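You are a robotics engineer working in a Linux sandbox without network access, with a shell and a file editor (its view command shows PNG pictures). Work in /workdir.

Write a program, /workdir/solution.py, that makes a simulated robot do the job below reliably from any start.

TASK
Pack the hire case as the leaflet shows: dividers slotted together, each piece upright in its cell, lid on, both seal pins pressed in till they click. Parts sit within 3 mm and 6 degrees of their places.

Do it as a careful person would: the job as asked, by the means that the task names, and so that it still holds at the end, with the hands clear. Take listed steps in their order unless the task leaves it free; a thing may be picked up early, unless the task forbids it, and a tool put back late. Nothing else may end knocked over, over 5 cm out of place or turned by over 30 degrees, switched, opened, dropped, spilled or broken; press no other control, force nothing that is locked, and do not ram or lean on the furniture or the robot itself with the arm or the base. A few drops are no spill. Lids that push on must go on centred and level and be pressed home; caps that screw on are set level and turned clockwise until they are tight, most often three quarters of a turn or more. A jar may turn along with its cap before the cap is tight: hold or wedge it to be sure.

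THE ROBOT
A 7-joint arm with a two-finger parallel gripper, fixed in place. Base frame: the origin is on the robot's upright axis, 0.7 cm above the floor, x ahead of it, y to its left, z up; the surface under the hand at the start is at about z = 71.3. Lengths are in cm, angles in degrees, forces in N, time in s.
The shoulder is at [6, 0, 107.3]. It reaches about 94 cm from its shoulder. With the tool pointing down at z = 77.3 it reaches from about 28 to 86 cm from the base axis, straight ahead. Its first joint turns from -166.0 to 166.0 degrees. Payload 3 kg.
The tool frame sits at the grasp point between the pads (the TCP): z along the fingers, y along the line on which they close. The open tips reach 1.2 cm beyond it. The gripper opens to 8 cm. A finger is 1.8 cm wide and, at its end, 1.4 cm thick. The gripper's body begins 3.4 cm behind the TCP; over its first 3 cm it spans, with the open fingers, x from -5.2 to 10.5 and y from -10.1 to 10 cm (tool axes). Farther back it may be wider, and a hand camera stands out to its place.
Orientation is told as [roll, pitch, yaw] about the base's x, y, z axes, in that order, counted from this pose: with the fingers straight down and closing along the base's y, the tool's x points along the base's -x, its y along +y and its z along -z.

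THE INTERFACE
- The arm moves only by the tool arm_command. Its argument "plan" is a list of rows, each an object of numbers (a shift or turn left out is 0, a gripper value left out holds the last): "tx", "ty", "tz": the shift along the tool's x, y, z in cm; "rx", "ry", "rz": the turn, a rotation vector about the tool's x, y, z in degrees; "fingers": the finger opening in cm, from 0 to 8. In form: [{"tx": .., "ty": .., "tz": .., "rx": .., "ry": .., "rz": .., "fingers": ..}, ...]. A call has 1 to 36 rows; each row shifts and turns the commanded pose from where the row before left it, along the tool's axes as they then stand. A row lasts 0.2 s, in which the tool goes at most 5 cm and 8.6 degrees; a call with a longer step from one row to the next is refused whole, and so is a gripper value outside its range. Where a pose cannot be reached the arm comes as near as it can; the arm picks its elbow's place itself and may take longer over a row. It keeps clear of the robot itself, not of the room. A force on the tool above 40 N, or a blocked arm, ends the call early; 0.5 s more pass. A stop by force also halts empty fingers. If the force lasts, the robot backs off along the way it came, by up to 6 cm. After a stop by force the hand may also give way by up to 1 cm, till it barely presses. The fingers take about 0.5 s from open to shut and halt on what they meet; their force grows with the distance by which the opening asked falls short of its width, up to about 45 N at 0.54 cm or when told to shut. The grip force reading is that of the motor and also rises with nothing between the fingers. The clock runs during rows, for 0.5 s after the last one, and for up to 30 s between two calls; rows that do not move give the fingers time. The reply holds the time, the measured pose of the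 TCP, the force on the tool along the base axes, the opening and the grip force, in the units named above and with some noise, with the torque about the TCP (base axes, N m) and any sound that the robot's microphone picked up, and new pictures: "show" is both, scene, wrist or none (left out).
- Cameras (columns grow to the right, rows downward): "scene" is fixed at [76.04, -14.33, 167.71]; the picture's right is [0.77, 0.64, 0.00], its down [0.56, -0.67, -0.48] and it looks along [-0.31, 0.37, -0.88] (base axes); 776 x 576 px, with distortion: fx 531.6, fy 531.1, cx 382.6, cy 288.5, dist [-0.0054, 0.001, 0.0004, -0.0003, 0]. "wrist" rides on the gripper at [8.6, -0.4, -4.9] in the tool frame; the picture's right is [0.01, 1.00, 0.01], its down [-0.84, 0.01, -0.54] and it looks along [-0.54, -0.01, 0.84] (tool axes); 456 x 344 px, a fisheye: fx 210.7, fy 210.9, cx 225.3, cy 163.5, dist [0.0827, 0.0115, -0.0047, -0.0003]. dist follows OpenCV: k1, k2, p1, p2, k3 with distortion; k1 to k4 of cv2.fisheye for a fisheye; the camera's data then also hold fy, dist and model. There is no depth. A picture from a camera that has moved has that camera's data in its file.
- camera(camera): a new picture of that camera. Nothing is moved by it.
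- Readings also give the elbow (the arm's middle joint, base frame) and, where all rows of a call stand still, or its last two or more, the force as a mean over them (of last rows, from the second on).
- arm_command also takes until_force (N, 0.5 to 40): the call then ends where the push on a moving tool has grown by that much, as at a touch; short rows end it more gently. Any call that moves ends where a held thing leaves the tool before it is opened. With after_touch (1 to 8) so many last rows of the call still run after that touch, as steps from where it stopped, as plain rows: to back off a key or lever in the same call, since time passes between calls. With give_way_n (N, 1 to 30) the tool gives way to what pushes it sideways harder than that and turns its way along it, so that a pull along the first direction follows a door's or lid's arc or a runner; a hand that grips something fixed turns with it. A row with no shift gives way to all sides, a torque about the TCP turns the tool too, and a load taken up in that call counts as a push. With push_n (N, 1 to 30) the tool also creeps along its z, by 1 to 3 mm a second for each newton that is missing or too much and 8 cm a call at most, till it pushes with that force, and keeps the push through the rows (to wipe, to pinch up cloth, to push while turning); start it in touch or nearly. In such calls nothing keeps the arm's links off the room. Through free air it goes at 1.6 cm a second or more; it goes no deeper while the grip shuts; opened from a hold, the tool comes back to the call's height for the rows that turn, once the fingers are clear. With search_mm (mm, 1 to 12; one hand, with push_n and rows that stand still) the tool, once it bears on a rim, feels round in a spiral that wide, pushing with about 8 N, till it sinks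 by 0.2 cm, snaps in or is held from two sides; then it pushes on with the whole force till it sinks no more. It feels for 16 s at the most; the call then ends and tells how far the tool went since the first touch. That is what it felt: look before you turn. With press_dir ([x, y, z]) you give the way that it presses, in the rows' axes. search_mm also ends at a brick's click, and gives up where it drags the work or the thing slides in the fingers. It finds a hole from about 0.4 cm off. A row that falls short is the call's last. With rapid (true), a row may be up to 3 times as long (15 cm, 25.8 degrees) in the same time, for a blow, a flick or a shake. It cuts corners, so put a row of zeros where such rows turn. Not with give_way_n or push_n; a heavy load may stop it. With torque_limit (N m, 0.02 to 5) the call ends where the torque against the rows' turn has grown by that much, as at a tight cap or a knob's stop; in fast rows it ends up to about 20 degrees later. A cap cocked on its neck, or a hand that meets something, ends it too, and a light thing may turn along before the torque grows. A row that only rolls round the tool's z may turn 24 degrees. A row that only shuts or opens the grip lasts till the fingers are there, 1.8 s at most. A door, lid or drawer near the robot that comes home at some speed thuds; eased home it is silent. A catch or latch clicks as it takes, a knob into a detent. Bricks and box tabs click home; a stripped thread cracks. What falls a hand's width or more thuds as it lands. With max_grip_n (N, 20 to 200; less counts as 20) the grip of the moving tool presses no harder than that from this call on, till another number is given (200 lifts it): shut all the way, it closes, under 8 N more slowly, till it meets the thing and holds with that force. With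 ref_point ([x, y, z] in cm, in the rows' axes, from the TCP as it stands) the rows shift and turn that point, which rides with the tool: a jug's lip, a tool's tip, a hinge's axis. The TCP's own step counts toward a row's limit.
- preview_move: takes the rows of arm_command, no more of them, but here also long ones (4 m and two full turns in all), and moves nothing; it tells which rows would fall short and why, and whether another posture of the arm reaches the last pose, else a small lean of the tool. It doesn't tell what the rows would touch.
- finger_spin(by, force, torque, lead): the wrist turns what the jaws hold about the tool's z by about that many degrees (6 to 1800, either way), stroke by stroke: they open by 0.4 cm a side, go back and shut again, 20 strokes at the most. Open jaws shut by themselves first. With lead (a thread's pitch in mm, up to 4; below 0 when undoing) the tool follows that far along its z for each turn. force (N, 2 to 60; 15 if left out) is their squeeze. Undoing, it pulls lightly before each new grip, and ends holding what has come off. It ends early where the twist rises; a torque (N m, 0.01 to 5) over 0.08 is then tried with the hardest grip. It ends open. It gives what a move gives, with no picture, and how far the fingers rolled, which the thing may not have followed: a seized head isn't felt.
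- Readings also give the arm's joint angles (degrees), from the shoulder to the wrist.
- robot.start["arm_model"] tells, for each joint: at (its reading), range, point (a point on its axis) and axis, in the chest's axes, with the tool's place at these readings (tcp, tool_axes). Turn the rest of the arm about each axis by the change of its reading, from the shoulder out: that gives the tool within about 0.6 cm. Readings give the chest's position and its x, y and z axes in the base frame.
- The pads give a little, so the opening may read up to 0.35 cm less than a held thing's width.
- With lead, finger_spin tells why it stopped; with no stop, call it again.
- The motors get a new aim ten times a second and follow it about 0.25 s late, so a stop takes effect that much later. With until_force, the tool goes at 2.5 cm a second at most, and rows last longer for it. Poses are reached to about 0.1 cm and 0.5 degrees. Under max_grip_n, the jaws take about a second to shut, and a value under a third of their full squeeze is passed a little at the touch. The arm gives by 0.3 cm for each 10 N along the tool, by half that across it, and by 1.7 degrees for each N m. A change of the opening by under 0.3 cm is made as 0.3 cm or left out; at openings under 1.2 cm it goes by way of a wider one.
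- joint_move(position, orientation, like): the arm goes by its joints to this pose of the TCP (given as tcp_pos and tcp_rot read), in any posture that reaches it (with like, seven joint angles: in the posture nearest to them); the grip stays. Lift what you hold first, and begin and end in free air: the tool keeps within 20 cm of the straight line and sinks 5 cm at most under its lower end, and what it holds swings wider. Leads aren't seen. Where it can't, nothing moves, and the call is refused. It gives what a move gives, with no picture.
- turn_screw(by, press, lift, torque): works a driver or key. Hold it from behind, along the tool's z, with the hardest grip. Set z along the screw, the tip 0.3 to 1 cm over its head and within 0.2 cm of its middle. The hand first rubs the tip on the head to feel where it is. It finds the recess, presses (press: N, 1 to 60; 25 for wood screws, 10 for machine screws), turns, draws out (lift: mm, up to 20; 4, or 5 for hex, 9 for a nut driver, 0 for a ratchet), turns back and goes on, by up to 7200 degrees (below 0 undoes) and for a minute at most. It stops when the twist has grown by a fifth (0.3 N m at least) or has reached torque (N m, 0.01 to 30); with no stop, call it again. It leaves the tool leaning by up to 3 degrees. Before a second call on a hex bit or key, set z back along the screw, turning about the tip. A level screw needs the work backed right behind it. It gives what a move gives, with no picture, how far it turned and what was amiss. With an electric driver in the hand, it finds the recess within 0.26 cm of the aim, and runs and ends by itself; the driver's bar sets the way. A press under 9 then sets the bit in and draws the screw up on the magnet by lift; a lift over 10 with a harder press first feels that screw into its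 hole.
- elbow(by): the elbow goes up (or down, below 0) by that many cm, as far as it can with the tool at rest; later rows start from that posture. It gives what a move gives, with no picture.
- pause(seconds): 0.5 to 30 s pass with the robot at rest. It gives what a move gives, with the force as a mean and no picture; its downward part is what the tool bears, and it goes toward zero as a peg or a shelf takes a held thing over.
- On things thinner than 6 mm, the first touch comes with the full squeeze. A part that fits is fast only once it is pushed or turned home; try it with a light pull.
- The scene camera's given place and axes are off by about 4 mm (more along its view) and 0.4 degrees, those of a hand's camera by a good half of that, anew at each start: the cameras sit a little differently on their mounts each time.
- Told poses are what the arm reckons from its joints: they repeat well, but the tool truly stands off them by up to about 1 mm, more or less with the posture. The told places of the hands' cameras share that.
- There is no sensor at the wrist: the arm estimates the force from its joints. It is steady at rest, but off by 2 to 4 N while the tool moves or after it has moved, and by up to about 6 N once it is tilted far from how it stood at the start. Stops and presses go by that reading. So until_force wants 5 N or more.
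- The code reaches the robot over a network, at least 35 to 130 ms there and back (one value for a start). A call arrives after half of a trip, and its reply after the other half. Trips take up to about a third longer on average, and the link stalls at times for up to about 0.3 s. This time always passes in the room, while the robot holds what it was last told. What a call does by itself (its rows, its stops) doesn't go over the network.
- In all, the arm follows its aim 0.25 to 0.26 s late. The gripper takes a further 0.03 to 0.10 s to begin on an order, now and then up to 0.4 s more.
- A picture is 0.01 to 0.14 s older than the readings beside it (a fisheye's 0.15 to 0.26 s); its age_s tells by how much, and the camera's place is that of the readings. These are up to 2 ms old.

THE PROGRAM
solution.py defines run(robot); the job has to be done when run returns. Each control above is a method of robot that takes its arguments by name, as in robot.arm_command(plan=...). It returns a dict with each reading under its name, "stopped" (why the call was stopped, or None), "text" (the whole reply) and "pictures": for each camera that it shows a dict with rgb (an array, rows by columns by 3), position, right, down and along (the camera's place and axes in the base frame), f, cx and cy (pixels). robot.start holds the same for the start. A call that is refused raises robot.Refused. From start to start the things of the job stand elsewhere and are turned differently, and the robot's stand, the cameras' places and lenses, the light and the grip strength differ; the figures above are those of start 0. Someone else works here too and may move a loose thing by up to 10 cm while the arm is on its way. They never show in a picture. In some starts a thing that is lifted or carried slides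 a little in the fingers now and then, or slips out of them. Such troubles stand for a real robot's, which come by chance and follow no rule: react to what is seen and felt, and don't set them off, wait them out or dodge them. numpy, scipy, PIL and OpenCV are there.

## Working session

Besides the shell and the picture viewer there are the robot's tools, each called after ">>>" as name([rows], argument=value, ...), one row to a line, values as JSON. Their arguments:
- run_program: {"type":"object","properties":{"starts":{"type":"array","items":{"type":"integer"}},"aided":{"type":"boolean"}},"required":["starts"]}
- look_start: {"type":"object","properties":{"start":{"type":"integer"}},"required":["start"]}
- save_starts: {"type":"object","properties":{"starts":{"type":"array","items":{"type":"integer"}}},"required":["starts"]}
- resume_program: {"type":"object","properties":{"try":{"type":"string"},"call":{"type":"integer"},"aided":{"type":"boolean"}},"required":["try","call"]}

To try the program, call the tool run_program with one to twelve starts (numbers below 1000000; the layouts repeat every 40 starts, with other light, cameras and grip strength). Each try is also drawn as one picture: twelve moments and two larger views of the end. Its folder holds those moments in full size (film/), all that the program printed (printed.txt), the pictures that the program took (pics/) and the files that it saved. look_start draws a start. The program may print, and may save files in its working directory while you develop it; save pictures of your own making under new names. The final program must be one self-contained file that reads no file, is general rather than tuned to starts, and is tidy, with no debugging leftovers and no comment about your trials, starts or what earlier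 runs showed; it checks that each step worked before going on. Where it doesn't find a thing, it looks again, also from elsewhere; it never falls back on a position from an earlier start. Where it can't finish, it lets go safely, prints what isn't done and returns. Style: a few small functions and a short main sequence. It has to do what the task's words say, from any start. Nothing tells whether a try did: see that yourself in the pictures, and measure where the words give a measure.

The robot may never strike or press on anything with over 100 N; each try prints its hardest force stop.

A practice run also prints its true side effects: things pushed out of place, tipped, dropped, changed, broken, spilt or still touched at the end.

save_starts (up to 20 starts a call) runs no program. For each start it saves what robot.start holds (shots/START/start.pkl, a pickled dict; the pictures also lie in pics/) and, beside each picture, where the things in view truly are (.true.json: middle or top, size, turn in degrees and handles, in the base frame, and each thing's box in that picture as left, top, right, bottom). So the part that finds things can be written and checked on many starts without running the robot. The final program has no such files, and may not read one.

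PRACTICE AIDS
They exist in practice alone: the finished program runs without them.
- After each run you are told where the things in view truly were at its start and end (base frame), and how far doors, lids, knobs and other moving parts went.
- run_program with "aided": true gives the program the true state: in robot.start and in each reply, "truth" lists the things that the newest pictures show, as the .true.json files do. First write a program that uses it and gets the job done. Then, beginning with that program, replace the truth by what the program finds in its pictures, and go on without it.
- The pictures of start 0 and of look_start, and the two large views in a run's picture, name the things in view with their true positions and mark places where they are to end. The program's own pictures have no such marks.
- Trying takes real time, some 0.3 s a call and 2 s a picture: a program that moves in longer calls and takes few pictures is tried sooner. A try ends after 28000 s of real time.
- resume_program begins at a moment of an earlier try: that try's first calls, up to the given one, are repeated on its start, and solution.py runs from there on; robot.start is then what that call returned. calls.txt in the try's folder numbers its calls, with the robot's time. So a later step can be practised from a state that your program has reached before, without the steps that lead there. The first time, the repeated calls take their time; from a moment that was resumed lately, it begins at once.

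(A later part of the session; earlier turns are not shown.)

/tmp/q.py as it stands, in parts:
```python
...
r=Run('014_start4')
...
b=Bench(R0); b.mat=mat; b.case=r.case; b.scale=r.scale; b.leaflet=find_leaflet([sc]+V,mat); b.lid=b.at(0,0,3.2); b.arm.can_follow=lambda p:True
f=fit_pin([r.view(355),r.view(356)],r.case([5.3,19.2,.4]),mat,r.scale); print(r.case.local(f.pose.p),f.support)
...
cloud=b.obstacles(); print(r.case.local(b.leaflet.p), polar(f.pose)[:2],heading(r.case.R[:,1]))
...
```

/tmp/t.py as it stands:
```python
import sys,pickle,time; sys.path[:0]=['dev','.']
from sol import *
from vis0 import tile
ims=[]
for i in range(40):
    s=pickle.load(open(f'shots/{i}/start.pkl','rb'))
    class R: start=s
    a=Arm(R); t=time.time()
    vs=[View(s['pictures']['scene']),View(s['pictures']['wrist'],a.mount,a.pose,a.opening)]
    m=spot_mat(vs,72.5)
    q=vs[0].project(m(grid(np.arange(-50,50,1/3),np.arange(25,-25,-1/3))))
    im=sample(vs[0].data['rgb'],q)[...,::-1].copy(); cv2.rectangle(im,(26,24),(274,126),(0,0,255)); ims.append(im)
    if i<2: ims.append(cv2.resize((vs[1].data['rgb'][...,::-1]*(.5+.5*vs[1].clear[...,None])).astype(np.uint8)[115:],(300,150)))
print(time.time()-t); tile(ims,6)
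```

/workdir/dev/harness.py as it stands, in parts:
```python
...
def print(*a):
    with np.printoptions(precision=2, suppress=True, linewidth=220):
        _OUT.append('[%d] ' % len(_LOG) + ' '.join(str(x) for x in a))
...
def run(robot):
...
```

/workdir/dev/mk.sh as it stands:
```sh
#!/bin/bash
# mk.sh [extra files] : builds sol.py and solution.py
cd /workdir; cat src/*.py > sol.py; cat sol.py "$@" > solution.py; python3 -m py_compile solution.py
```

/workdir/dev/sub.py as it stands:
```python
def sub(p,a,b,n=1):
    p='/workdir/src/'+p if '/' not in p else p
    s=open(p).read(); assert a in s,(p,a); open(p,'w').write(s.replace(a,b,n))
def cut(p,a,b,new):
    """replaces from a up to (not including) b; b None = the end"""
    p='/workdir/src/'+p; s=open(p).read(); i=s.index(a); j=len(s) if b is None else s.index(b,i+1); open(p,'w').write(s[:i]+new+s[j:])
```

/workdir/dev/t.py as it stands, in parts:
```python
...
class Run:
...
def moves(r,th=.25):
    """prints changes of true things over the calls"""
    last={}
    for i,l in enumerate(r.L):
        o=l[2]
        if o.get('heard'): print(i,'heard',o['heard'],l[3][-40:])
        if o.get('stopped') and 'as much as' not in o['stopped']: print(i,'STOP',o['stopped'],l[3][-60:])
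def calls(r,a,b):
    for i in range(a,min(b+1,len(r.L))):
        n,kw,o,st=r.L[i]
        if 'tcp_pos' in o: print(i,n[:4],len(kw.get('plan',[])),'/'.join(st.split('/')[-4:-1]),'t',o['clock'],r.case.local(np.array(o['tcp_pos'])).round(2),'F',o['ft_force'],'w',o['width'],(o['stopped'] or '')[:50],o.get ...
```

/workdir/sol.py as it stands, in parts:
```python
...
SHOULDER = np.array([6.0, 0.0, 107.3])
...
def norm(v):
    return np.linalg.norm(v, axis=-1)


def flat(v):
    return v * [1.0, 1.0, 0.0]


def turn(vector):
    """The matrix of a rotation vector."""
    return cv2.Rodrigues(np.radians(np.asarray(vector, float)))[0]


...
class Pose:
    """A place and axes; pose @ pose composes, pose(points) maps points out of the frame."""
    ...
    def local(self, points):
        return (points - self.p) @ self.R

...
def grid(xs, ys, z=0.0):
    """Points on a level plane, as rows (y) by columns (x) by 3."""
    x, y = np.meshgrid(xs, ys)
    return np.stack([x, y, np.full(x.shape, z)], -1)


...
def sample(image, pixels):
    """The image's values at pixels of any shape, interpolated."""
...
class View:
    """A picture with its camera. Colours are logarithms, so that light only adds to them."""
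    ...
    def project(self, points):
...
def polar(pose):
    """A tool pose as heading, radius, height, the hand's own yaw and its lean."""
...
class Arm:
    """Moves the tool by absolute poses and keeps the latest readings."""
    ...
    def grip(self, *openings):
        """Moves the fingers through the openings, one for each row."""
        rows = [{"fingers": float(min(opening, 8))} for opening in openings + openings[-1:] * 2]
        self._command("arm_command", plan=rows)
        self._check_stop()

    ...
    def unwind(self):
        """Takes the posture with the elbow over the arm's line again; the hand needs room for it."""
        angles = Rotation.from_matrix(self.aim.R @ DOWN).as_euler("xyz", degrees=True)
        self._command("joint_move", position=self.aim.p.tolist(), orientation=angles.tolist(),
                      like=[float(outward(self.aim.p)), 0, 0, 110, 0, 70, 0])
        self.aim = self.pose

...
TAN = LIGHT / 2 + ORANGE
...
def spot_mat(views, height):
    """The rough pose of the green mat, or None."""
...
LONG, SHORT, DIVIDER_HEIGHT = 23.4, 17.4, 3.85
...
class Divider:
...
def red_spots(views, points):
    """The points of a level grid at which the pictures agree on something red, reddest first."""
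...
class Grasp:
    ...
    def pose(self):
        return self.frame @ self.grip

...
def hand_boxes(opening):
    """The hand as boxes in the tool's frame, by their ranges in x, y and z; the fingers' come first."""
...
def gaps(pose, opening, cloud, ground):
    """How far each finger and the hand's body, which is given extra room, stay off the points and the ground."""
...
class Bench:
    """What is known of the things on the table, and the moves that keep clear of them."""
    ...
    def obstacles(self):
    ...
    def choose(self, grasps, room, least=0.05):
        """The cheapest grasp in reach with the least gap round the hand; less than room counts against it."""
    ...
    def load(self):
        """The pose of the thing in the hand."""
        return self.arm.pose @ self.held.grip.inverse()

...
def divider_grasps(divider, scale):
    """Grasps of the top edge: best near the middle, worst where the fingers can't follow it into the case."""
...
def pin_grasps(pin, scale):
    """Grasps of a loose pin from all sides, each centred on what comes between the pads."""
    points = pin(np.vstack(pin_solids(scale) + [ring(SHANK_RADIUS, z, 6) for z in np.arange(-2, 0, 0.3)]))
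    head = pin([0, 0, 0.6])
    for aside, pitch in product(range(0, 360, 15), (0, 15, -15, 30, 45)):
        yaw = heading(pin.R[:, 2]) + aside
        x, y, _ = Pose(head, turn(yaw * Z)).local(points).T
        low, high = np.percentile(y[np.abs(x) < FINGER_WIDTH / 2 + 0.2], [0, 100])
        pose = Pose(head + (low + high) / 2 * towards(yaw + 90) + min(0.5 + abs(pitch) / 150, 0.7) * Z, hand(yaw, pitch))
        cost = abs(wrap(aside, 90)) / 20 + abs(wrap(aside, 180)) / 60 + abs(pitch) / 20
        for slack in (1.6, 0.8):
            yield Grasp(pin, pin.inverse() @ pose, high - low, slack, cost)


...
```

```bash
cd /workdir && python3 /tmp/q.py | tail -42 | awk '{print}' | grep -E '\-(3[0-9]|4[0-9])\.\]'; cat >> /tmp/q.py <<'E'
for g in pin_grasps(f.pose,b.scale):
    p=polar(g.pose)
    if g.slack<1 and p[5]<-43 and 160<p[3]<195:
        boxes=hand_boxes(g.opening); pts=g.pose.local(cloud); out=np.abs(pts[:,None]-boxes.mean(2))-np.ptp(boxes,axis=2)/2
        d=norm(out.clip(0))+out.max(2).clip(None,0); print(p,[(k,round(d[:,k].min(),1),r.case.local(cloud[d[:,k].argmin()]).round(1)) for k in range(8,12)])
E
python3 /tmp/q.py | tail -2
```

```text
[144. -26. -36.] 2.4 [-0.1  0.4 -2.8] -60 67.7
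[159. -16. -42.] 2.6 [ 0.3  0.4 -2.1] -45 67.0
[174.  -3. -30.] 3.6 [ 0.5  0.4 -0. ] -30 67.9
[174.  -5. -45.] 3.6 [ 0.4  0.4 -1.6] -30 66.9
[188.   4. -30.] 3.9 [ 0.4  0.3 -0.2] -15 67.7
[188.   7. -45.] 3.9 [ 0.4  0.4 -1.7] -15 66.7
[203.  18. -41.] 3.7 [ 0.4  0.2 -2.5] 0 66.6
[219.  28. -35.] 3.9 [ 0.4 -0.2 -3. ] 15 67.4
[ 46.676  82.869  73.913 173.624  -4.998 -44.722] [(8, np.float64(2.8), array([ 3.1, 17.8,  1. ])), (9, np.float64(-0.7), array([12.3,  9.3,  6.8])), (10, np.float64(-1.3), array([4.9, 9.3, 5.4])), (11, np.float64(-1.0), array([1.4, 7.6, 6.8]))]
[ 46.833  82.671  73.913 188.466   6.625 -44.51 ] [(8, np.float64(2.8), array([-4.9,  9.5,  3.1])), (9, np.float64(-1.1), array([-2.6,  9.3,  6.8])), (10, np.float64(-1.4), array([5.4, 9.3, 5.4])), (11, np.float64(-1.1), array([8.3, 7.6, 6.8]))]
```

```bash
cd /workdir && sed -i 's/if g.slack<1 and p\[5\]<-43 and 160<p\[3\]<195:/if g.slack<1 and -33<p[5]<-13 and (160<p[3]<195 or -10<p[3]<30):/' /tmp/q.py; python3 /tmp/q.py | tail -7 | sed 's/np.float64//g; s/array//g'; cat > /tmp/p.py <<'E'
exec(open('dev/t.py').read())
for k in (4,18,19,25,37):
    S=pickle.load(open(f'shots/{k}/start.pkl','rb')); v=View(S['pictures']['scene'])
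    mat=spot_mat([v],72.); pts=mat(grid(np.arange(-45,50,.25),np.arange(-22,32,.25),.8))
    sp=red_spots([v],pts)
    c=np.exp(sample(v.colour,v.project(sp))); sp=sp[c[:,2]>.8*c[:,1]]
    print(k,[( (mat.local(s)[:2]-[2.45,4.32]).round(1).tolist(),round(norm(flat(s-SHOULDER)))) for s in sp[:4]])
E
python3 /tmp/p.py
```

```text
[ 46.676  82.869  73.813  -6.376  -1.666 -14.907] [(8, (3.1), ([ 4.9, 18.6,  1.7])), (9, (3.6), ([-4.9, 24.7,  4.6])), (10, (-2.5), ([3.7, 9.3, 6.8])), (11, (3.8), ([9.4, 9.3, 6.8]))]
[ 46.833  82.671  73.813   8.466   2.208 -14.837] [(8, (1.4), ([14. , 22.8,  4.6])), (9, (1.8), ([14.1, 23.9,  6.3])), (10, (-2.5), ([6. , 9.3, 6.8])), (11, (3.8), ([0.3, 9.3, 6.8]))]
[ 46.859  82.413  73.813  23.441   5.967 -13.762] [(8, (-0.2), ([13.1, 23.5,  5.5])), (9, (0.3), ([13.2, 24.5,  7.2])), (10, (-2.3), ([8.9, 9.3, 6.8])), (11, (3.7), ([3.7, 9.3, 6.8]))]
[ 46.676  82.869  73.813 173.624  -1.666 -14.907] [(8, (3.1), ([ 4.9, 18.6,  1.7])), (9, (3.6), ([-4.9, 24.7,  4.6])), (10, (-1.1), ([ 4.4, 27. ,  9.7])), (11, (3.8), ([9.4, 9.3, 6.8]))]
[ 46.676  82.869  73.913 173.624  -3.332 -29.814] [(8, (3.1), ([ 5. , 18.3,  1.5])), (9, (1.8), ([12.3,  9.3,  6.8])), (10, (0.3), ([6. , 9.3, 6.8])), (11, (1.4), ([-0.9,  9.3,  6.8]))]
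[ 46.833  82.671  73.813 188.466   2.208 -14.837] [(8, (1.4), ([14. , 22.8,  4.6])), (9, (1.8), ([14.1, 23.9,  6.3])), (10, (-1.0), ([ 4.4, 27. ,  9.7])), (11, (3.8), ([0.3, 9.3, 6.8]))]
[ 46.833  82.671  73.913 188.466   4.417 -29.673] [(8, (2.4), ([15. , 22.7,  4.6])), (9, (1.1), ([-4.3,  9.3,  6.8])), (10, (0.1), ([3.7, 9.3, 6.8])), (11, (1.4), ([10. ,  9.3,  6.8]))]
4 [([4.3, 19.2], 83), ([10.3, -24.1], 40)]
18 []
19 [([3.8, 23.9], 76), ([-8.2, 21.9], 73)]
25 []
37 [([4.6, 12.7], 74)]
```

```bash
cd /workdir && python3 - <<'E'
exec(open('dev/sub.py').read())
sub('j_pins.py','(0, 15, -15, 30, 45)):','(0, 12, -12, 23, -23, 34, 45)):')
E
dev/mk.sh dev/harness.py; python3 /tmp/q.py | head -3
cat > dev/sum.py <<'E'
import sys,glob,re
for f in sorted(glob.glob('/workdir/runs/%s/out.txt'%sys.argv[1]),key=lambda f:(f.split('/')[-2][:3],int(re.search(r'start(\d+)',f).group(1)))):
    L=open(f).read().splitlines(); print('==',f.split('/')[-2],L[-1])
    n=0
    for l in L[:-1]:
        if re.search('TROUBLE|caught|track|unwound|Stopped|Error|pressed.*None',l):
            n+=1
            if n<12: print('  ',l[:150])
E
```

```text
[ 4.813 18.775  0.663] 0.912
the hand has no room
the hand has no room
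```

>>> run_program(starts=[4,5,6,19,10,22], aided=true)

```text
start 4: the program ran to its end; ended at 985 s after 409 calls; force stops 0; side effects: none; picture: runs/015_start4/film.png
truly, at the start (base frame, cm): long divider middle [16.2, 61.5, 74.4], turned 137.0 degrees; long divider middle [18.7, 63.7, 74.4], turned 136.0 degrees; short divider middle [11.7, 56.4, 74.4], turned 136.0 degrees; short divider middle [13.5, 58.2, 74.4], turned 136.0 degrees; short divider middle [15.4, 58.9, 74.4], turned 136.0 degrees; shot glass middle [57.9, 13.0, 75.4], turned 19.0 degrees; shot glass middle [62.8, 6.5, 74.9], turned 54.0 degrees; shot glass middle [68.1, 31.7, 75.4], turned -29.0 degrees; shot glass middle [54.9, 61.0, 74.9], turned 2.0 degrees; votive glass middle [45.6, 23.6, 75.3], turned 108.0 degrees; votive glass middle [58.4, 26.9, 75.3], turned 11.0 degrees; votive glass middle [80.1, 36.8, 75.1], turned -59.0 degrees; votive glass middle [77.3, 21.0, 74.8], turned -164.0 degrees; sauce pot middle [51.6, 18.7, 75.3], turned 84.0 degrees; sauce pot middle [43.1, 32.4, 75.3], turned -112.0 degrees; sauce pot middle [63.8, 38.1, 75.3], turned -45.0 degrees
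truly, at the end (base frame, cm): long divider middle [44.4, 47.6, 74.8], turned 136.0 degrees; long divider middle [48.4, 51.8, 74.8], turned 136.0 degrees; short divider middle [46.4, 49.7, 74.8], turned 45.0 degrees; short divider middle [42.3, 53.8, 74.8], turned 46.0 degrees; short divider middle [50.6, 45.6, 74.8], turned 46.0 degrees; shot glass middle [52.6, 51.7, 75.8], turned 35.0 degrees; shot glass middle [40.3, 47.4, 75.8], turned 100.0 degrees; shot glass middle [48.4, 55.9, 75.8], turned -13.0 degrees; shot glass middle [44.5, 43.3, 75.8], turned 19.0 degrees; votive glass middle [48.5, 47.8, 75.7], turned 109.0 degrees; votive glass middle [44.3, 51.7, 75.7], turned 26.0 degrees; votive glass middle [52.5, 43.6, 75.7], turned -119.0 degrees; votive glass middle [40.1, 55.9, 75.7], turned -133.0 degrees; sauce pot middle [48.6, 39.3, 75.6], turned 114.0 degrees; sauce pot middle [36.0, 51.6, 75.6], turned -111.0 degrees; sauce pot middle [56.8, 47.8, 75.6], turned -32.0 degrees
cpu 22 calls 410 pics 135

start 5: the program ran to its end; ended at 1005 s after 417 calls; force stops 0; side effects: none; picture: runs/015_start5/film.png
truly, at the start (base frame, cm): long divider middle [17.5, 59.8, 74.5], turned 136.0 degrees; long divider middle [19.3, 61.7, 74.5], turned 136.0 degrees; short divider middle [13.8, 52.0, 74.5], turned 130.0 degrees; short divider middle [13.9, 56.0, 74.5], turned -50.0 degrees; short divider middle [14.9, 59.2, 74.5], turned 133.0 degrees; shot glass middle [63.1, 34.7, 75.6], turned -172.0 degrees; shot glass middle [41.4, 25.1, 75.6], turned 41.0 degrees; shot glass middle [69.4, 42.7, 75.6], turned -135.0 degrees; shot glass middle [77.9, 17.7, 75.0], turned 139.0 degrees; votive glass middle [28.9, 36.2,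 75.5], turned 45.0 degrees; votive glass middle [65.9, 24.5, 75.5], turned -29.0 degrees; votive glass middle [74.3, 36.5, 75.5], turned 157.0 degrees; votive glass middle [84.1, 28.1, 75.5], turned -85.0 degrees; sauce pot middle [66.0, 9.1, 75.4], turned 144.0 degrees; sauce pot middle [68.8, 17.6, 75.4], turned -39.0 degrees; sauce pot middle [74.3, 23.1, 75.4], turned 67.0 degrees
truly, at the end (base frame, cm): long divider middle [45.6, 45.0, 74.9], turned 136.0 degrees; long divider middle [49.8, 49.3, 74.9], turned 136.0 degrees; short divider middle [43.4, 51.4, 74.9], turned 46.0 degrees; short divider middle [52.1, 43.0, 74.9], turned -134.0 degrees; short divider middle [47.7, 47.2, 74.9], turned 46.0 degrees; shot glass middle [41.4, 44.9, 75.9], turned -156.0 degrees; shot glass middle [54.1, 49.5, 75.9], turned 58.0 degrees; shot glass middle [49.7, 53.5, 75.9], turned -119.0 degrees; shot glass middle [45.7, 40.7, 75.9], turned 140.0 degrees; votive glass middle [45.5, 49.2, 75.8], turned 32.0 degrees; votive glass middle [49.8, 45.0, 75.8], turned 2.0 degrees; votive glass middle [41.3, 53.3, 75.8], turned 173.0 degrees; votive glass middle [54.1, 41.0, 75.8], turned -54.0 degrees; sauce pot middle [50.0, 36.5, 75.8], turned 175.0 degrees; sauce pot middle [45.3, 57.8, 75.8], turned -8.0 degrees; sauce pot middle [37.0, 49.0, 75.8], turned 99.0 degrees
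cpu 33 calls 418 pics 124

start 6: the program ran to its end; ended at 948 s after 396 calls; force stops 0; side effects: none; picture: runs/015_start6/film.png
truly, at the start (base frame, cm): long divider middle [7.5, 49.3, 74.0], turned 138.0 degrees; long divider middle [9.3, 51.3, 74.0], turned 138.0 degrees; short divider middle [0.7, 43.0, 74.0], turned 137.0 degrees; short divider middle [3.9, 45.3, 74.0], turned 138.0 degrees; short divider middle [5.7, 47.3, 74.0], turned 138.0 degrees; shot glass middle [41.4, 4.0, 74.8], turned -110.0 degrees; shot glass middle [55.4, 5.9, 75.1], turned -141.0 degrees; shot glass middle [70.3, 21.8, 75.1], turned 105.0 degrees; shot glass middle [58.5, 30.4, 75.1], turned 174.0 degrees; votive glass middle [59.6, -3.6, 74.7], turned 58.0 degrees; votive glass middle [29.3, 19.8, 75.0], turned 11.0 degrees; votive glass middle [68.7, 10.3, 75.0], turned -4.0 degrees; votive glass middle [36.9, 13.7, 75.0], turned 72.0 degrees; sauce pot middle [70.1, 28.9, 74.6], turned -170.0 degrees; sauce pot middle [48.2, -1.7, 74.7], turned 64.0 degrees; sauce pot middle [54.9, 21.9, 74.9], turned -122.0 degrees
truly, at the end (base frame, cm): long divider middle [41.0, 39.8, 74.4], turned 138.0 degrees; long divider middle [36.8, 35.2, 74.4], turned 138.0 degrees; short divider middle [38.9, 37.5, 74.4], turned 48.0 degrees; short divider middle [34.3, 41.7, 74.4], turned 48.0 degrees; short divider middle [43.5, 33.4, 74.4], turned 48.0 degrees; shot glass middle [37.0, 30.9, 75.5], turned -93.0 degrees; shot glass middle [32.5, 34.9, 75.5], turned -93.0 degrees; shot glass middle [45.3, 40.0, 75.5], turned 138.0 degrees; shot glass middle [40.6, 44.1, 75.5], turned -167.0 degrees; votive glass middle [32.1, 43.5, 75.4], turned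 110.0 degrees; votive glass middle [36.6, 39.6, 75.4], turned 14.0 degrees; votive glass middle [45.8, 31.2, 75.4], turned 59.0 degrees; votive glass middle [41.1, 35.5, 75.4], turned 90.0 degrees; sauce pot middle [78.7, 27.4, 73.5], turned -101.0 degrees; sauce pot middle [49.9, 35.8, 75.3], turned 115.0 degrees; sauce pot middle [27.8, 39.0, 75.3], turned -105.0 degrees
cpu 57 calls 397 pics 143

start 19: the program ran to its end; ended at 1039 s after 433 calls; force stops 1, the hardest at 40 N; side effects: none; picture: runs/015_start19/film.png
truly, at the start (base frame, cm): long divider middle [14.2, 45.0, 73.8], turned 140.0 degrees; long divider middle [15.9, 47.0, 73.8], turned 140.0 degrees; short divider middle [10.9, 37.3, 73.8], turned 140.0 degrees; short divider middle [10.0, 41.5, 73.8], turned 140.0 degrees; short divider middle [12.4, 42.9, 73.8], turned 140.0 degrees; shot glass middle [26.9, 24.2, 74.9], turned 70.0 degrees; shot glass middle [72.7, 30.6, 74.7], turned -57.0 degrees; shot glass middle [47.5, 14.1, 74.9], turned -163.0 degrees; shot glass middle [62.3, 21.0, 74.9], turned 172.0 degrees; votive glass middle [76.5, 4.9, 74.6], turned 41.0 degrees; votive glass middle [39.7, 12.8, 74.8], turned -68.0 degrees; votive glass middle [65.8, 2.3, 74.8], turned -104.0 degrees; votive glass middle [60.0, 10.4, 74.8], turned -42.0 degrees; sauce pot middle [60.2, -3.5, 74.7], turned -153.0 degrees; sauce pot middle [72.8, 18.3, 74.7], turned -142.0 degrees; sauce pot middle [78.6, 12.4, 74.7], turned -68.0 degrees
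truly, at the end (base frame, cm): long divider middle [47.8, 36.7, 74.2], turned 140.0 degrees; long divider middle [43.9, 31.9, 74.2], turned 140.0 degrees; short divider middle [41.1, 38.3, 74.2], turned 50.0 degrees; short divider middle [50.5, 30.4, 74.2], turned 50.0 degrees; short divider middle [45.9, 34.3, 74.2], turned 50.0 degrees; shot glass middle [52.1, 37.1, 75.3], turned 74.0 degrees; shot glass middle [39.6, 31.4, 75.3], turned -37.0 degrees; shot glass middle [47.3, 40.9, 75.3], turned -127.0 degrees; shot glass middle [44.3, 27.6, 75.3], turned -152.0 degrees; votive glass middle [43.6, 36.2, 75.2], turned 91.0 degrees; votive glass middle [52.8, 28.4, 75.2], turned -32.0 degrees; votive glass middle [38.7, 40.1, 75.2], turned -54.0 degrees; votive glass middle [48.2, 32.3, 75.2], turned -7.0 degrees; sauce pot middle [42.7, 44.9, 75.1], turned -103.0 degrees; sauce pot middle [57.0, 33.1, 75.1], turned -121.0 degrees; sauce pot middle [34.8, 35.3, 75.1], turned -32.0 degrees
cpu 27 calls 434 pics 122

start 10: the program ran to its end; ended at 153 s after 54 calls; force stops 0; side effects: none; picture: runs/015_start10/film.png
truly, at the start (base frame, cm): long divider middle [20.4, 48.9, 74.0], turned 138.0 degrees; long divider middle [21.3, 50.5, 74.0], turned 138.0 degrees; short divider middle [14.2, 42.5, 74.0], turned 138.0 degrees; short divider middle [16.0, 44.5, 74.0], turned 138.0 degrees; short divider middle [17.7, 46.5, 74.0], turned 138.0 degrees; shot glass middle [66.5, 10.1, 75.1], turned 67.0 degrees; shot glass middle [62.6, 16.4, 75.1], turned 167.0 degrees; shot glass middle [83.8, 19.6, 75.1], turned -19.0 degrees; shot glass middle [60.3, 48.4, 74.8], turned -98.0 degrees; votive glass middle [52.8, 7.8, 75.0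], turned -138.0 degrees; votive glass middle [65.8, 1.4, 75.0], turned 179.0 degrees; votive glass middle [73.2, 8.2, 75.0], turned -58.0 degrees; votive glass middle [68.3, 22.4, 75.0], turned 57.0 degrees; sauce pot middle [69.5, -2.5, 74.9], turned 162.0 degrees; sauce pot middle [81.8, 6.9, 74.7], turned -53.0 degrees; sauce pot middle [76.0, 33.3, 74.7], turned -26.0 degrees
truly, at the end (base frame, cm): long divider middle [20.4, 48.9, 74.0], turned 138.0 degrees; long divider middle [21.3, 50.5, 74.0], turned 138.0 degrees; short divider middle [14.2, 42.5, 74.0], turned 138.0 degrees; short divider middle [16.0, 44.5, 74.0], turned 138.0 degrees; short divider middle [17.7, 46.5, 74.0], turned 138.0 degrees; shot glass middle [66.5, 10.1, 75.1], turned 67.0 degrees; shot glass middle [62.6, 16.4, 75.1], turned 167.0 degrees; shot glass middle [83.8, 19.6, 75.1], turned -19.0 degrees; shot glass middle [60.3, 48.4, 74.8], turned -98.0 degrees; votive glass middle [52.8, 7.8, 75.0], turned -138.0 degrees; votive glass middle [65.8, 1.4, 75.0], turned 179.0 degrees; votive glass middle [73.2, 8.2, 75.0], turned -58.0 degrees; votive glass middle [68.3, 22.4, 75.0], turned 57.0 degrees; sauce pot middle [69.5, -2.5, 74.9], turned 162.0 degrees; sauce pot middle [81.8, 6.9, 74.7], turned -53.0 degrees; sauce pot middle [76.0, 33.3, 74.7], turned -26.0 degrees
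cpu 18 calls 55 pics 43

start 22: the program ran to its end; ended at 509 s after 210 calls; force stops 0; side effects: none; picture: runs/015_start22/film.png
truly, at the start (base frame, cm): long divider middle [30.4, 50.3, 74.5], turned 132.0 degrees; long divider middle [32.3, 52.1, 74.5], turned 132.0 degrees; short divider middle [24.7, 45.2, 74.5], turned 132.0 degrees; short divider middle [26.6, 46.9, 74.5], turned 132.0 degrees; short divider middle [28.5, 48.6, 74.5], turned -47.0 degrees; shot glass middle [43.0, 22.9, 75.5], turned -49.0 degrees; shot glass middle [53.7, 8.2, 75.2], turned -155.0 degrees; shot glass middle [91.0, 13.2, 75.5], turned 50.0 degrees; shot glass middle [64.9, 8.3, 75.5], turned 101.0 degrees; votive glass middle [66.9, -1.5, 75.4], turned 105.0 degrees; votive glass middle [54.1, 19.7, 75.4], turned -8.0 degrees; votive glass middle [93.3, 20.3, 75.1], turned -91.0 degrees; votive glass middle [74.1, 3.5, 75.4], turned 61.0 degrees; sauce pot middle [77.6, 14.9, 75.3], turned 113.0 degrees; sauce pot middle [84.8, 29.1, 74.8], turned -16.0 degrees; sauce pot middle [82.8, 17.7, 75.3], turned 17.0 degrees
truly, at the end (base frame, cm): long divider middle [56.8, 34.2, 74.9], turned 133.0 degrees; long divider middle [61.2, 38.2, 74.9], turned 133.0 degrees; short divider middle [59.0, 36.3, 74.9], turned 42.0 degrees; short divider middle [55.0, 40.5, 74.9], turned 42.0 degrees; short divider middle [63.0, 31.9, 74.9], turned -138.0 degrees; shot glass middle [43.0, 22.9, 75.5], turned -49.0 degrees; shot glass middle [53.7, 8.2, 75.2], turned -155.0 degrees; shot glass middle [91.0, 13.2, 75.5], turned 50.0 degrees; shot glass middle [64.9, 8.3, 75.5], turned 101.0 degrees; votive glass middle [53.1, 42.7, 75.8], turned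 148.0 degrees; votive glass middle [61.1, 34.0, 75.8], turned 20.0 degrees; votive glass middle [93.3, 20.3, 75.1], turned -91.0 degrees; votive glass middle [57.0, 38.4, 75.8], turned 103.0 degrees; sauce pot middle [77.6, 14.9, 75.3], turned 113.0 degrees; sauce pot middle [84.8, 29.1, 74.8], turned -16.0 degrees; sauce pot middle [82.8, 17.7, 75.3], turned 17.0 degrees
cpu 37 calls 211 pics 86
```

```bash
cd /workdir; python3 dev/sum.py '015*'; grep -h 'in hand' runs/015*/out.txt; grep -h -A1 'in hand' runs/015*/out.txt | grep down; grep cups runs/015_start6/out.txt | tail -3 | cut -c1-400;  grep -A3 store runs/015_start10/out.txt | head -4 | cut -c1-500
```

```text
== 015_start4 cpu 22 calls 410 pics 135
   [285]   track [-0.05 -0.04  0.  ] 0.07 0.56
   [372] TROUBLE the hand has no room
   [380] TROUBLE the hand has no room
   [388] TROUBLE the hand has no room
   [396] TROUBLE the hand has no room
   [404] TROUBLE the hand has no room
   [406] Stopped because the hand has no room. Not done: seal pins.
== 015_start5 cpu 33 calls 418 pics 124
   [175] TROUBLE the votive glass has moved
   [269] TROUBLE the sauce pot has moved
   [305]   track [-0.1  -0.02  0.  ] -0.09 0.6
   [319]   track [ 0.08 -0.1   0.  ] 0.07 0.83
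   [321]   track [-0.02  0.12  0.  ] 0.01 0.82
== 015_start6 cpu 57 calls 397 pics 143
   [137] TROUBLE stopped in row 3: the held thing left the tool; the commanded pose is now the measured one
   [317] TROUBLE stopped in row 5: the held thing left the tool; the commanded pose is now the measured one
   [324]   unwound [19.4, -29.9, 30.3, 144.7, 16.3, 62.7, -13.3]
   [331] TROUBLE the sauce pot has moved
   [359] TROUBLE no sauce pot stands ready
   [367] TROUBLE no sauce pot stands ready
   [375] TROUBLE no sauce pot stands ready
   [383] TROUBLE no sauce pot stands ready
   [391] TROUBLE no sauce pot stands ready
   [393] Stopped because no sauce pot stands ready. Not done: pieces, lid, seal pins.
== 015_start10 cpu 18 calls 55 pics 43
   [20] TROUBLE the hand has no room
   [27] TROUBLE the hand has no room
   [34] TROUBLE the hand has no room
   [41] TROUBLE the hand has no room
   [48] TROUBLE the hand has no room
   [51] Stopped because the hand has no room. Not done: dividers, pieces, lid, seal pins.
== 015_start19 cpu 27 calls 434 pics 122
   [234] TROUBLE stopped in row 7: the force on the tool passed its limit at 40 N (the readings are from after the stop); the commanded pose is now the m
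   [272]   track [0.13 0.04 0.  ] 0.06 0.97
   [300]   track [-0.05  0.11  0.  ] 0.0 0.66
== 015_start22 cpu 37 calls 211 pics 86
   [173] TROUBLE the hand has no room
   [181] TROUBLE the hand has no room
   [189] TROUBLE the hand has no room
   [197] TROUBLE the hand has no room
   [205] TROUBLE the hand has no room
   [207] Stopped because the hand has no room. Not done: pieces, lid, seal pins.
[364]   in hand [-0.17 -0.05  0.02] [-0.45  1.58 -0.  ] 0.91 [ 57.87  52.22  77.89 -97.5  -39.56   5.2 ]
[419]   in hand [-0.26 -0.08  0.01] [-0.61  2.69 -0.  ] 1.0 [ 25.06  57.27  77.86 115.31  36.43  17.23]
[347]   in hand [-0.35 -0.03  0.05] [-0.24  1.83 -0.  ] 0.94 [ 63.65  66.83  78.4  -92.84 -40.05   1.99]
[367]   in hand [-0.39 -0.04  0.03] [-0.29  2.05 -0.  ] 0.94 [ 62.03  65.14  78.41 -90.74 -39.8    0.51]
[403]   in hand [-0.24 -0.03  0.04] [-0.1  1.6 -0. ] 0.76 [ 34.75  64.13  78.48 101.55  39.29   8.03]
[367]   down [-0.02 -0.05  0.76] [-0.23  0.    0.02] 2.02
[422]   down [-0.01 -0.03  0.45] [0.08 0.3  0.26] 2.02
[350]   down [ 0.05 -0.05  1.53] [-0.15  0.2   0.03] 1.9
[370]   down [-0.01 -0.03  0.72] [0.15 0.1  0.18] 1.98
[406]   down [-0.03 -0.02  0.45] [0.08 0.   0.04] 1.98
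[375] cups [('sh', 35.5, 17.8, 0, 0.28)]
[383] cups []
[391] cups []
[20] store [-31.03   2.32  -0.12] [(23.4, array([-31.44,  -9.44]), np.float64(0.96)), (23.4, array([-31.1 , -11.21]), np.float64(0.96)), (17.4, array([-31.44, -14.79]), np.float64(1.0)), (17.4, array([-31.44, -20.15]), np.float64(0.93)), (17.4, array([-31.45, -17.47]), np.float64(1.0))]
[20] TROUBLE the hand has no room
[23]   seen [-0.28  0.19  0.34] [-0.    0.73 -0.  ] 0.15
[27] store [-30.99   2.31  -0.09] [(23.4, array([-31.44,  -9.46]), np.float64(0.95)), (23.4, array([-31.1 , -11.23]), np.float64(0.96)), (17.4, array([-31.44, -17.49]), np.float64(1.0)), (17.4, array([-31.44, -14.8 ]), np.float64(1.0)), (17.4, array([-31.45, -20.18]), np.float64(0.89))]
```

```bash
cd /workdir && cat > /tmp/q2.py <<'E'
exec(open('dev/t.py').read())
r=Run('015_start6'); calls(r,131,138); calls(r,310,319); moves(r)
r=Run('015_start19'); calls(r,229,238); print(r.L[233][1],r.L[233][2]['text'])
E
python3 /tmp/q2.py | cut -c1-260; grep -E '^\[(13[0-9]|14[0-9]|31.|32.|33.|34.|35.)\]' runs/015_start6/out.txt | cut -c1-300;  grep -E '^\[(22[5-9]|23.|24.)\]' runs/015_start19/out.txt | cut -c1-200
```

```text
132 arm_ 21 take_cup/look_from/follow t 322.9 [ 43.2  -16.78  12.95] F [1.0, -0.1, 0.0] w 7.41   P
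133 arm_ 12 lower/feel/follow t 325.9 [ 43.21 -16.7    7.07] F [1.4, 0.2, 0.2] w 7.41   
134 arm_ 7 lower/feel/follow t 327.9 [ 43.14 -16.68   5.09] F [1.0, -1.4, 0.7] w 7.41   
135 arm_ 9 take/close_on/grip t 330.9 [ 43.14 -16.69   5.09] F [1.3, -0.8, 0.7] w 4.59   
136 arm_ 3 take_cup/shift/follow t 332.4 [ 43.12 -16.7    7.12] F [1.1, -0.9, -1.7] w 1.8 stopped in row 3: the held thing left the tool; th  
137 arm_ 4 let_go/release/grip t 334.1 [ 43.12 -16.7    7.11] F [1.3, -0.7, -1.6] w 7.41   
138 arm_ 5 release/shift/follow t 335.7 [ 43.09 -16.68  10.1 ] F [0.5, 0.5, -0.7] w 7.41   
310 arm_ 12 take_cup/look_from/follow t 705.3 [28.99 15.   13.01] F [0.1, 0.5, -1.6] w 7.41   P
311 arm_ 12 lower/feel/follow t 708.3 [28.82 15.01  7.12] F [0.7, -1.5, -1.6] w 7.41   
312 arm_ 7 lower/feel/follow t 710.3 [28.93 14.96  5.14] F [1.4, -1.0, -0.9] w 7.41   
313 arm_ 9 take/close_on/grip t 713.1 [28.93 14.95  5.13] F [1.7, -0.7, -1.4] w 4.38   
314 arm_ 3 take_cup/shift/follow t 714.2 [28.93 14.93  7.16] F [0.4, -0.1, -2.9] w 4.38   
316 arm_ 20 bring_cup/look_from/follow t 716.0 [27.48 14.73 14.93] F [0.8, -0.3, -2.1] w 1.8 stopped in row 5: the held thing left the tool; th  P
317 arm_ 4 let_go/release/grip t 717.6 [27.48 14.69 14.97] F [-0.5, 0.5, -2.2] w 7.41   
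318 arm_ 5 release/shift/follow t 719.2 [27.54 14.77 17.92] F [0.5, -0.5, -2.9] w 7.41   
319 arm_ 1 let_go/go/follow t 720.0 [27.52 14.77 17.93] F [0.3, -0.5, -2.9] w 7.41   
136 STOP stopped in row 3: the held thing left the tool; the commanded pose is now the measured one pack_cups/persist/bring_cup/take_cup/shift/follow/_command
316 STOP stopped in row 5: the held thing left the tool; the commanded pose is now the measured one pack_cups/persist/bring_cup/look_from/follow/_command
230 arm_ 15 take_cup/look_from/follow t 527.2 [21.04  0.29 13.01] F [-1.8, 1.0, 0.5] w 7.41   P
231 arm_ 11 lower/feel/follow t 530.0 [20.99  0.27  7.5 ] F [-1.6, 1.2, 2.1] w 7.41   
232 arm_ 7 lower/feel/follow t 532.0 [20.96  0.27  5.48] F [-0.5, 1.4, 3.2] w 7.41   
233 arm_ 9 take/close_on/grip t 534.2 [21.01  0.35  5.49] F [-1.0, 0.4, 0.1] w 4.37 stopped in row 7: the force on the tool passed its  
234 arm_ 4 let_go/release/grip t 536.0 [21.07  0.3   5.53] F [-0.8, 0.1, 0.8] w 7.36   
235 arm_ 5 release/shift/follow t 537.6 [21.04  0.28  8.55] F [-1.3, -0.1, -0.8] w 7.36   
236 arm_ 3 let_go/go/follow t 538.8 [21.    0.25 14.97] F [-0.7, -0.5, 0.0] w 7.36   
237 arm_ 11 look_at/look_from/follow t 541.8 [ 1.03 -1.19 11.28] F [-1.6, 0.0, 0.6] w 7.98   P
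238 arm_ 11 look_at/look_from/follow t 544.7 [ -7.82 -13.32  18.4 ] F [0.5, -0.8, -0.4] w 7.98   P
{'plan': [{'fingers': 6.60957335121197}, {'fingers': 6.00957335121197}, {'fingers': 5.409573351211971}, {'fingers': 4.809573351211971}, {'fingers': 4.809573351211971}, {'fingers': 4.809573351211971}, {'fingers': 1.8038293404847885}, {'fingers': 1.8038293404847
tcp_pos: [62.23, 21.14, 77.32]
tcp_rot: [0.1, -0.3, 60.1]
ft_force: [-1.0, 0.4, 0.1]
mean force: [-0.85, 1.68, 2.33]
wrist_torque: [0.05, -0.04, 0.05]
width: 4.37
grasp_force: 31.0
joint angles: [24.0, 36.8, -3.2, 114.5, 4.6, 28.7, -42.7]
elbow: [29.5, 9.99, 127.7]
joints allow a turn about the tool's z of: [190.0, -200.0]
chest position: [-0.01, -0.01, 107.31]
chest axes: [[1.0, 0.0, 0.0], [0.0, 1.0, 0.0], [0.0, 0.0, 1.0]]
stops so far: 1, the hardest at 40 N
stopped in row 7: the force on the tool passed its limit at 40 N (the readings are from after the stop); the commanded pose is now the measured one
[131] cups [('sa', 22.3, -0.9, 0, 0.8), ('vo', 42.1, -16.7, 11, 0.74), ('vo', 14.2, -18.9, 0, 0.73), ('sa', 32.0, -1.7, 0, 0.72), ('vo', 40.2, -0.3, 0, 0.7), ('sa', 29.0, 13.8, 12, 0.69), ('vo', 4.6, -19.4, 0, 0.68), ('sa', 33.1, -22.0, 16, 0.64), ('sh', 33.4, -12.5, 0, 0.56), ('sh', 33.9, 9.3, 0, 0
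[133] votive glass [ 42.14 -16.73  -0.32] 11 grasp [54. 49.  7.  9.] 2.6 relook [-0.05  0.09] 0.59
[137] TROUBLE stopped in row 3: the held thing left the tool; the commanded pose is now the measured one
[141]   seen [-0.08  0.5 ] 0.24
[147] cups [('sa', 22.3, -0.9, 0, 0.8), ('vo', 14.3, -18.9, 0, 0.77), ('vo', 42.3, -16.8, 10, 0.74), ('sa', 32.0, -1.6, 0, 0.73), ('vo', 40.2, -0.3, 0, 0.72), ('sa', 28.9, 13.8, 12, 0.68), ('vo', 4.6, -19.4, 0, 0.64), ('sa', 33.1, -22.0, 16, 0.64), ('sh', 33.3, -12.5, 0, 0.57), ('sh', 33.9, 9.3, 0, 
[149] votive glass [ 42.31 -16.8   -0.28] 10 grasp [54. 49.  6.  8.] 2.6 relook [ 0.01 -0.  ] 0.66
[311] sauce pot [28.95 13.74 -0.28] 12 grasp [71. 51. -5. 11.] 2.6 relook [0.01 0.02] 0.58
[317] TROUBLE stopped in row 5: the held thing left the tool; the commanded pose is now the measured one
[321]   seen [-0.11 -0.46] 0.24
[324]   unwound [19.4, -29.9, 30.3, 144.7, 16.3, 62.7, -13.3]
[329] cups [('sa', 22.3, -0.9, 0, 0.81), ('sa', 37.0, 17.6, 0, 0.28)]
[331] sauce pot [37.02 17.57 -0.6 ] 0 grasp [77. 40.  0. -0.] 2.6 relook [-0.07 -0.37] 0.14
[331] TROUBLE the sauce pot has moved
[333]   seen [0.42 0.48] 0.26
[339] cups [('sa', 22.3, -1.0, 0, 0.8)]
[341] sauce pot [22.34 -0.96  0.  ] 0 grasp [54. 51.  0. -0.] 2.6 relook [-0.01 -0.04] 0.61
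[350]   down [ 0.02 -0.02 -0.01] [-0.19  0.05  0.15] 4.44
[353]   seen [-0.04 -0.08] 0.97
[359] cups []
[359] TROUBLE no sauce pot stands ready
[226]   down [ 0.   -0.03  0.02] [0.16 0.16 0.3 ] 4.74
[229]   seen [ 0.11 -0.02] 0.9
[231] shot glass [21.12  0.29  0.  ] 0 grasp [60. 39.  0. -0.] 2.6 relook [-0.01  0.02] 0.51
[234] TROUBLE stopped in row 7: the force on the tool passed its limit at 40 N (the readings are from after the stop); the commanded pose is now the measured one
[238]   seen [-0.06  0.5 ] 0.45
[244] cups [('sa', 31.0, 5.0, 0, 0.69), ('sa', 35.2, -19.8, 0, 0.68), ('sa', 39.2, 4.1, 0, 0.59), ('sh', 21.1, 0.3, 0, 0.56), ('sa', 37.9, 13.8, 12, 0.56), ('sh', 52.3, -25.6, 0, 0.29), ('sh', -8.2, -
[246] shot glass [21.05  0.34  0.  ] 0 grasp [60. 39.  0. -0.] 2.6 relook [ 0.01 -0.  ] 0.52
```

```bash
cd /workdir && python3 /tmp/q.py | tail -9 | sed 's/np.float64//g; s/array//g' | grep -E ' 1[78][0-9]\.'; python3 /tmp/q.py | grep -E '^\[1[5-9]'; cat > /tmp/p.py <<'E'
exec(open('dev/t.py').read())
for k in range(40):
    S=pickle.load(open(f'shots/{k}/start.pkl','rb'))
    T=json.load(open(glob.glob(f'shots/{k}/pics/*scene*.true.json')[0])); T=T['things'] if isinstance(T,dict) else T
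    D=[t for t in T if 'divider' in t['name']]
    class R0: start=S
    b=Bench(R0); b.scale=max(t['size'][0] for t in D)/23.4; z=D[0]['foot_top_z'][0]
    b.mat=spot_mat([View(S['pictures']['scene'])],z); b.arm.can_follow=lambda p:True; b.route=lambda p:[]
    b.dividers=[Divider(LONG if 'long' in t['name'] else SHORT,Pose(np.r_[t['centre'][:2],z],turn(t['yaw']*Z))) for t in D]
    s=''
    for L in (LONG,LONG,SHORT,SHORT,SHORT):
        try:
            g=b.choose([g for d in b.dividers if d.length==L for g in divider_grasps(d,b.scale)],.6)
            s+=' | x%.1f sl%.2f gap%.2f'%(abs(g.grip.p[0]),g.slack,gaps(g.pose,g.opening,b.obstacles(),z)[:2].min()); b.dividers.remove(g.thing)
        except Trouble: s+=' | NO ROOM'; break
    print(k,len(D),s)
E
python3 /tmp/p.py
```

```text
[ 46.676  82.869  73.866 173.624  -2.554 -22.858] [(8, (3.1), ([ 5. , 18.5,  1.6])), (9, (2.9), ([12.3,  9.3,  6.8])), (10, (-0.1), ([ 3.4, 27.6, 10.6])), (11, (2.5), ([7.7, 9.3, 6.8]))]
[ 46.833  82.671  73.866 188.466   3.386 -22.749] [(8, (2.0), ([15. , 22.7,  4.6])), (9, (2.1), ([-4.3,  9.3,  6.8])), (10, (-0.1), ([ 5.4, 27.4, 10.6])), (11, (2.5), ([4.3, 9.3, 6.8]))]
[159.  -4. -11.] 2.6 [ 0.1  0.4 -1.9] -45 71.8
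[159.  -8. -21.] 2.6 [ 0.1  0.4 -0.6] -45 69.4
[159. -12. -32.] 2.6 [ 0.3  0.4 -0.9] -45 67.8
[159. -16. -42.] 2.6 [ 0.3  0.4 -2.1] -45 67.0
[174.  -1. -12.] 3.6 [ 0.4  0.4 -1.9] -30 71.6
[174.  -3. -23.] 3.6 [ 0.5  0.4 -0.4] -30 69.1
[174.  -4. -34.] 3.6 [ 0.5  0.4 -0.7] -30 67.4
[174.  -5. -45.] 3.6 [ 0.4  0.4 -1.6] -30 66.9
[188.   2. -12.] 3.9 [ 0.4  0.3 -1.8] -15 71.4
[188.   3. -23.] 3.9 [ 0.4  0.2 -0.4] -15 68.9
[188.   5. -34.] 3.9 [ 0.4  0.4 -0.8] -15 67.3
[188.   7. -45.] 3.9 [ 0.4  0.4 -1.7] -15 66.7
0 5  | x1.7 sl0.45 gap0.23 | x9.8 sl1.30 gap0.58 | x0.0 sl1.30 gap0.66 | x8.1 sl1.30 gap0.50 | x0.0 sl1.30 gap0.66
1 5  | x4.1 sl1.30 gap0.43 | x8.0 sl1.30 gap0.54 | x0.0 sl0.70 gap0.17 | x0.0 sl0.45 gap0.16 | x0.0 sl1.30 gap0.66
2 5  | x1.7 sl0.70 gap0.18 | x1.7 sl0.70 gap0.11 | x0.0 sl0.45 gap0.22 | x6.8 sl0.70 gap0.34 | x0.0 sl1.30 gap0.65
3 5  | x1.6 sl0.70 gap0.23 | x1.6 sl0.70 gap0.30 | x0.0 sl0.70 gap0.23 | x0.0 sl0.70 gap0.16 | x0.0 sl1.30 gap0.64
4 5  | x1.8 sl1.30 gap0.58 | x9.0 sl1.30 gap0.65 | x0.0 sl0.45 gap0.22 | x8.8 sl1.30 gap0.28 | x0.0 sl1.30 gap0.65
5 5  | x1.5 sl0.70 gap0.17 | x9.0 sl1.30 gap0.65 | x6.3 sl1.30 gap0.38 | x0.0 sl0.70 gap0.20 | x0.0 sl1.30 gap0.65
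6 5  | x1.5 sl0.70 gap0.24 | x1.5 sl0.70 gap0.24 | x0.0 sl1.30 gap0.65 | x0.0 sl0.70 gap0.24 | x0.0 sl1.30 gap0.65
7 5  | x4.0 sl1.30 gap0.54 | x7.6 sl1.30 gap0.57 | x0.0 sl0.70 gap0.24 | x6.1 sl0.70 gap0.26 | x0.0 sl1.30 gap0.65
8 5  | x1.7 sl0.45 gap0.16 | x9.8 sl1.30 gap0.61 | x0.0 sl0.70 gap0.12 | x0.0 sl0.45 gap0.10 | x0.0 sl1.30 gap0.66
9 5  | x1.6 sl0.70 gap0.11 | x8.5 sl1.30 gap0.65 | x0.0 sl1.30 gap0.58 | x1.1 sl1.30 gap0.45 | x0.0 sl1.30 gap0.65
10 5  | NO ROOM
11 5  | x8.1 sl1.30 gap0.59 | x4.2 sl1.30 gap0.54 | x0.0 sl1.30 gap0.63 | x6.6 sl1.30 gap0.48 | x0.0 sl1.30 gap0.65
12 5  | x9.4 sl0.70 gap0.20 | x1.6 sl1.30 gap0.65 | x6.1 sl0.70 gap0.21 | x6.4 sl0.70 gap0.10 | x0.0 sl1.30 gap0.65
13 5  | x1.5 sl0.70 gap0.11 | x1.5 sl0.45 gap0.23 | x0.0 sl0.70 gap0.11 | x0.0 sl0.45 gap0.23 | x0.0 sl1.30 gap0.65
14 5  | x1.5 sl1.30 gap0.63 | x9.9 sl1.30 gap0.61 | x0.0 sl0.70 gap0.16 | x0.0 sl0.45 gap0.18 | x0.0 sl1.30 gap0.65
15 5  | x1.5 sl0.70 gap0.24 | x1.5 sl0.70 gap0.24 | x0.0 sl0.70 gap0.24 | x0.0 sl0.70 gap0.24 | x0.0 sl1.30 gap0.65
16 5  | x8.9 sl0.45 gap0.22 | x1.7 sl0.45 gap0.23 | x0.0 sl1.30 gap0.65 | x0.0 sl0.45 gap0.16 | x0.0 sl1.30 gap0.65
17 5  | x1.7 sl1.30 gap0.65 | x9.5 sl1.30 gap0.65 | x0.0 sl0.70 gap0.24 | x0.0 sl0.70 gap0.17 | x0.0 sl1.30 gap0.65
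18 5  | x1.5 sl0.45 gap0.18 | x7.5 sl1.30 gap0.62 | x5.8 sl1.30 gap0.39 | x1.0 sl0.45 gap0.17 | x0.0 sl1.30 gap0.65
19 5  | x1.8 sl0.70 gap0.17 | x1.8 sl0.70 gap0.31 | x0.0 sl0.70 gap0.19 | x0.0 sl0.70 gap0.16 | x0.0 sl1.30 gap0.65
20 5  | x1.5 sl0.45 gap0.23 | x7.8 sl1.30 gap0.63 | x0.0 sl1.30 gap0.40 | x0.0 sl0.45 gap0.16 | x0.0 sl1.30 gap0.65
21 5  | x1.6 sl0.70 gap0.17 | x1.6 sl0.70 gap0.17 | x0.0 sl0.70 gap0.17 | x8.5 sl1.30 gap0.59 | x0.0 sl1.30 gap0.65
22 5  | x1.6 sl0.70 gap0.17 | x3.4 sl0.70 gap0.15 | x0.0 sl0.45 gap0.23 | x0.0 sl0.45 gap0.22 | x0.0 sl1.30 gap0.65
23 5  | x1.5 sl1.30 gap0.65 | x1.5 sl0.70 gap0.17 | x6.1 sl1.30 gap0.50 | x0.0 sl0.45 gap0.23 | x0.0 sl1.30 gap0.65
24 5  | x12.4 sl1.30 gap0.40 | x1.5 sl1.30 gap0.65 | x1.5 sl1.30 gap0.41 | x0.0 sl0.70 gap0.26 | x0.0 sl1.30 gap0.65
25 5  | x1.7 sl0.70 gap0.25 | x1.7 sl0.70 gap0.11 | x0.0 sl1.30 gap0.65 | x0.0 sl0.70 gap0.25 | x0.0 sl1.30 gap0.65
26 5  | x1.6 sl0.70 gap0.30 | x1.6 sl0.70 gap0.16 | x6.6 sl1.30 gap0.51 | x6.6 sl1.30 gap0.46 | x0.0 sl1.30 gap0.64
27 5  | NO ROOM
28 5  | x1.7 sl0.70 gap0.17 | x8.9 sl1.30 gap0.65 | x1.5 sl0.70 gap0.23 | x0.0 sl0.70 gap0.17 | x0.0 sl1.30 gap0.65
29 5  | x1.5 sl0.70 gap0.24 | x1.5 sl1.30 gap0.65 | x0.0 sl1.30 gap0.65 | x7.5 sl1.30 gap0.44 | x0.0 sl1.30 gap0.65
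30 5  | x1.5 sl0.70 gap0.17 | x1.5 sl0.70 gap0.17 | x0.0 sl0.70 gap0.17 | x0.0 sl0.45 gap0.22 | x0.0 sl1.30 gap0.65
31 5  | x1.6 sl0.70 gap0.23 | x1.6 sl0.70 gap0.23 | x6.0 sl1.30 gap0.54 | x6.3 sl1.30 gap0.54 | x0.0 sl1.30 gap0.64
32 5  | x1.7 sl0.70 gap0.23 | x8.9 sl1.30 gap0.57 | x4.6 sl1.30 gap0.55 | x4.6 sl1.30 gap0.60 | x0.0 sl1.30 gap0.65
33 5  | x1.6 sl1.30 gap0.65 | x9.7 sl1.30 gap0.52 | x0.0 sl1.30 gap0.66 | x0.0 sl0.45 gap0.16 | x0.0 sl1.30 gap0.66
34 5  | x1.6 sl0.70 gap0.11 | x1.6 sl1.30 gap0.65 | x0.0 sl0.70 gap0.35 | x0.0 sl1.30 gap0.65 | x0.0 sl1.30 gap0.65
35 5  | x1.5 sl0.70 gap0.19 | x1.5 sl0.70 gap0.25 | x0.6 sl1.30 gap0.55 | x6.6 sl1.30 gap0.35 | x0.0 sl1.30 gap0.65
36 5  | x1.7 sl0.70 gap0.19 | x4.1 sl0.70 gap0.16 | x1.4 sl1.30 gap0.46 | x5.0 sl1.30 gap0.64 | x0.0 sl1.30 gap0.65
37 5  | x1.6 sl0.45 gap0.23 | x9.7 sl1.30 gap0.53 | x0.0 sl1.30 gap0.65 | x4.5 sl0.70 gap0.17 | x0.0 sl1.30 gap0.66
38 5  | x1.8 sl0.45 gap0.23 | x1.8 sl0.45 gap0.22 | x0.0 sl0.70 gap0.17 | x0.0 sl0.45 gap0.15 | x0.0 sl1.30 gap0.65
39 5  | x1.7 sl0.70 gap0.11 | x1.7 sl0.70 gap0.11 | x0.0 sl0.70 gap0.18 | x0.0 sl0.70 gap0.11 | x0.0 sl1.30 gap0.65
```

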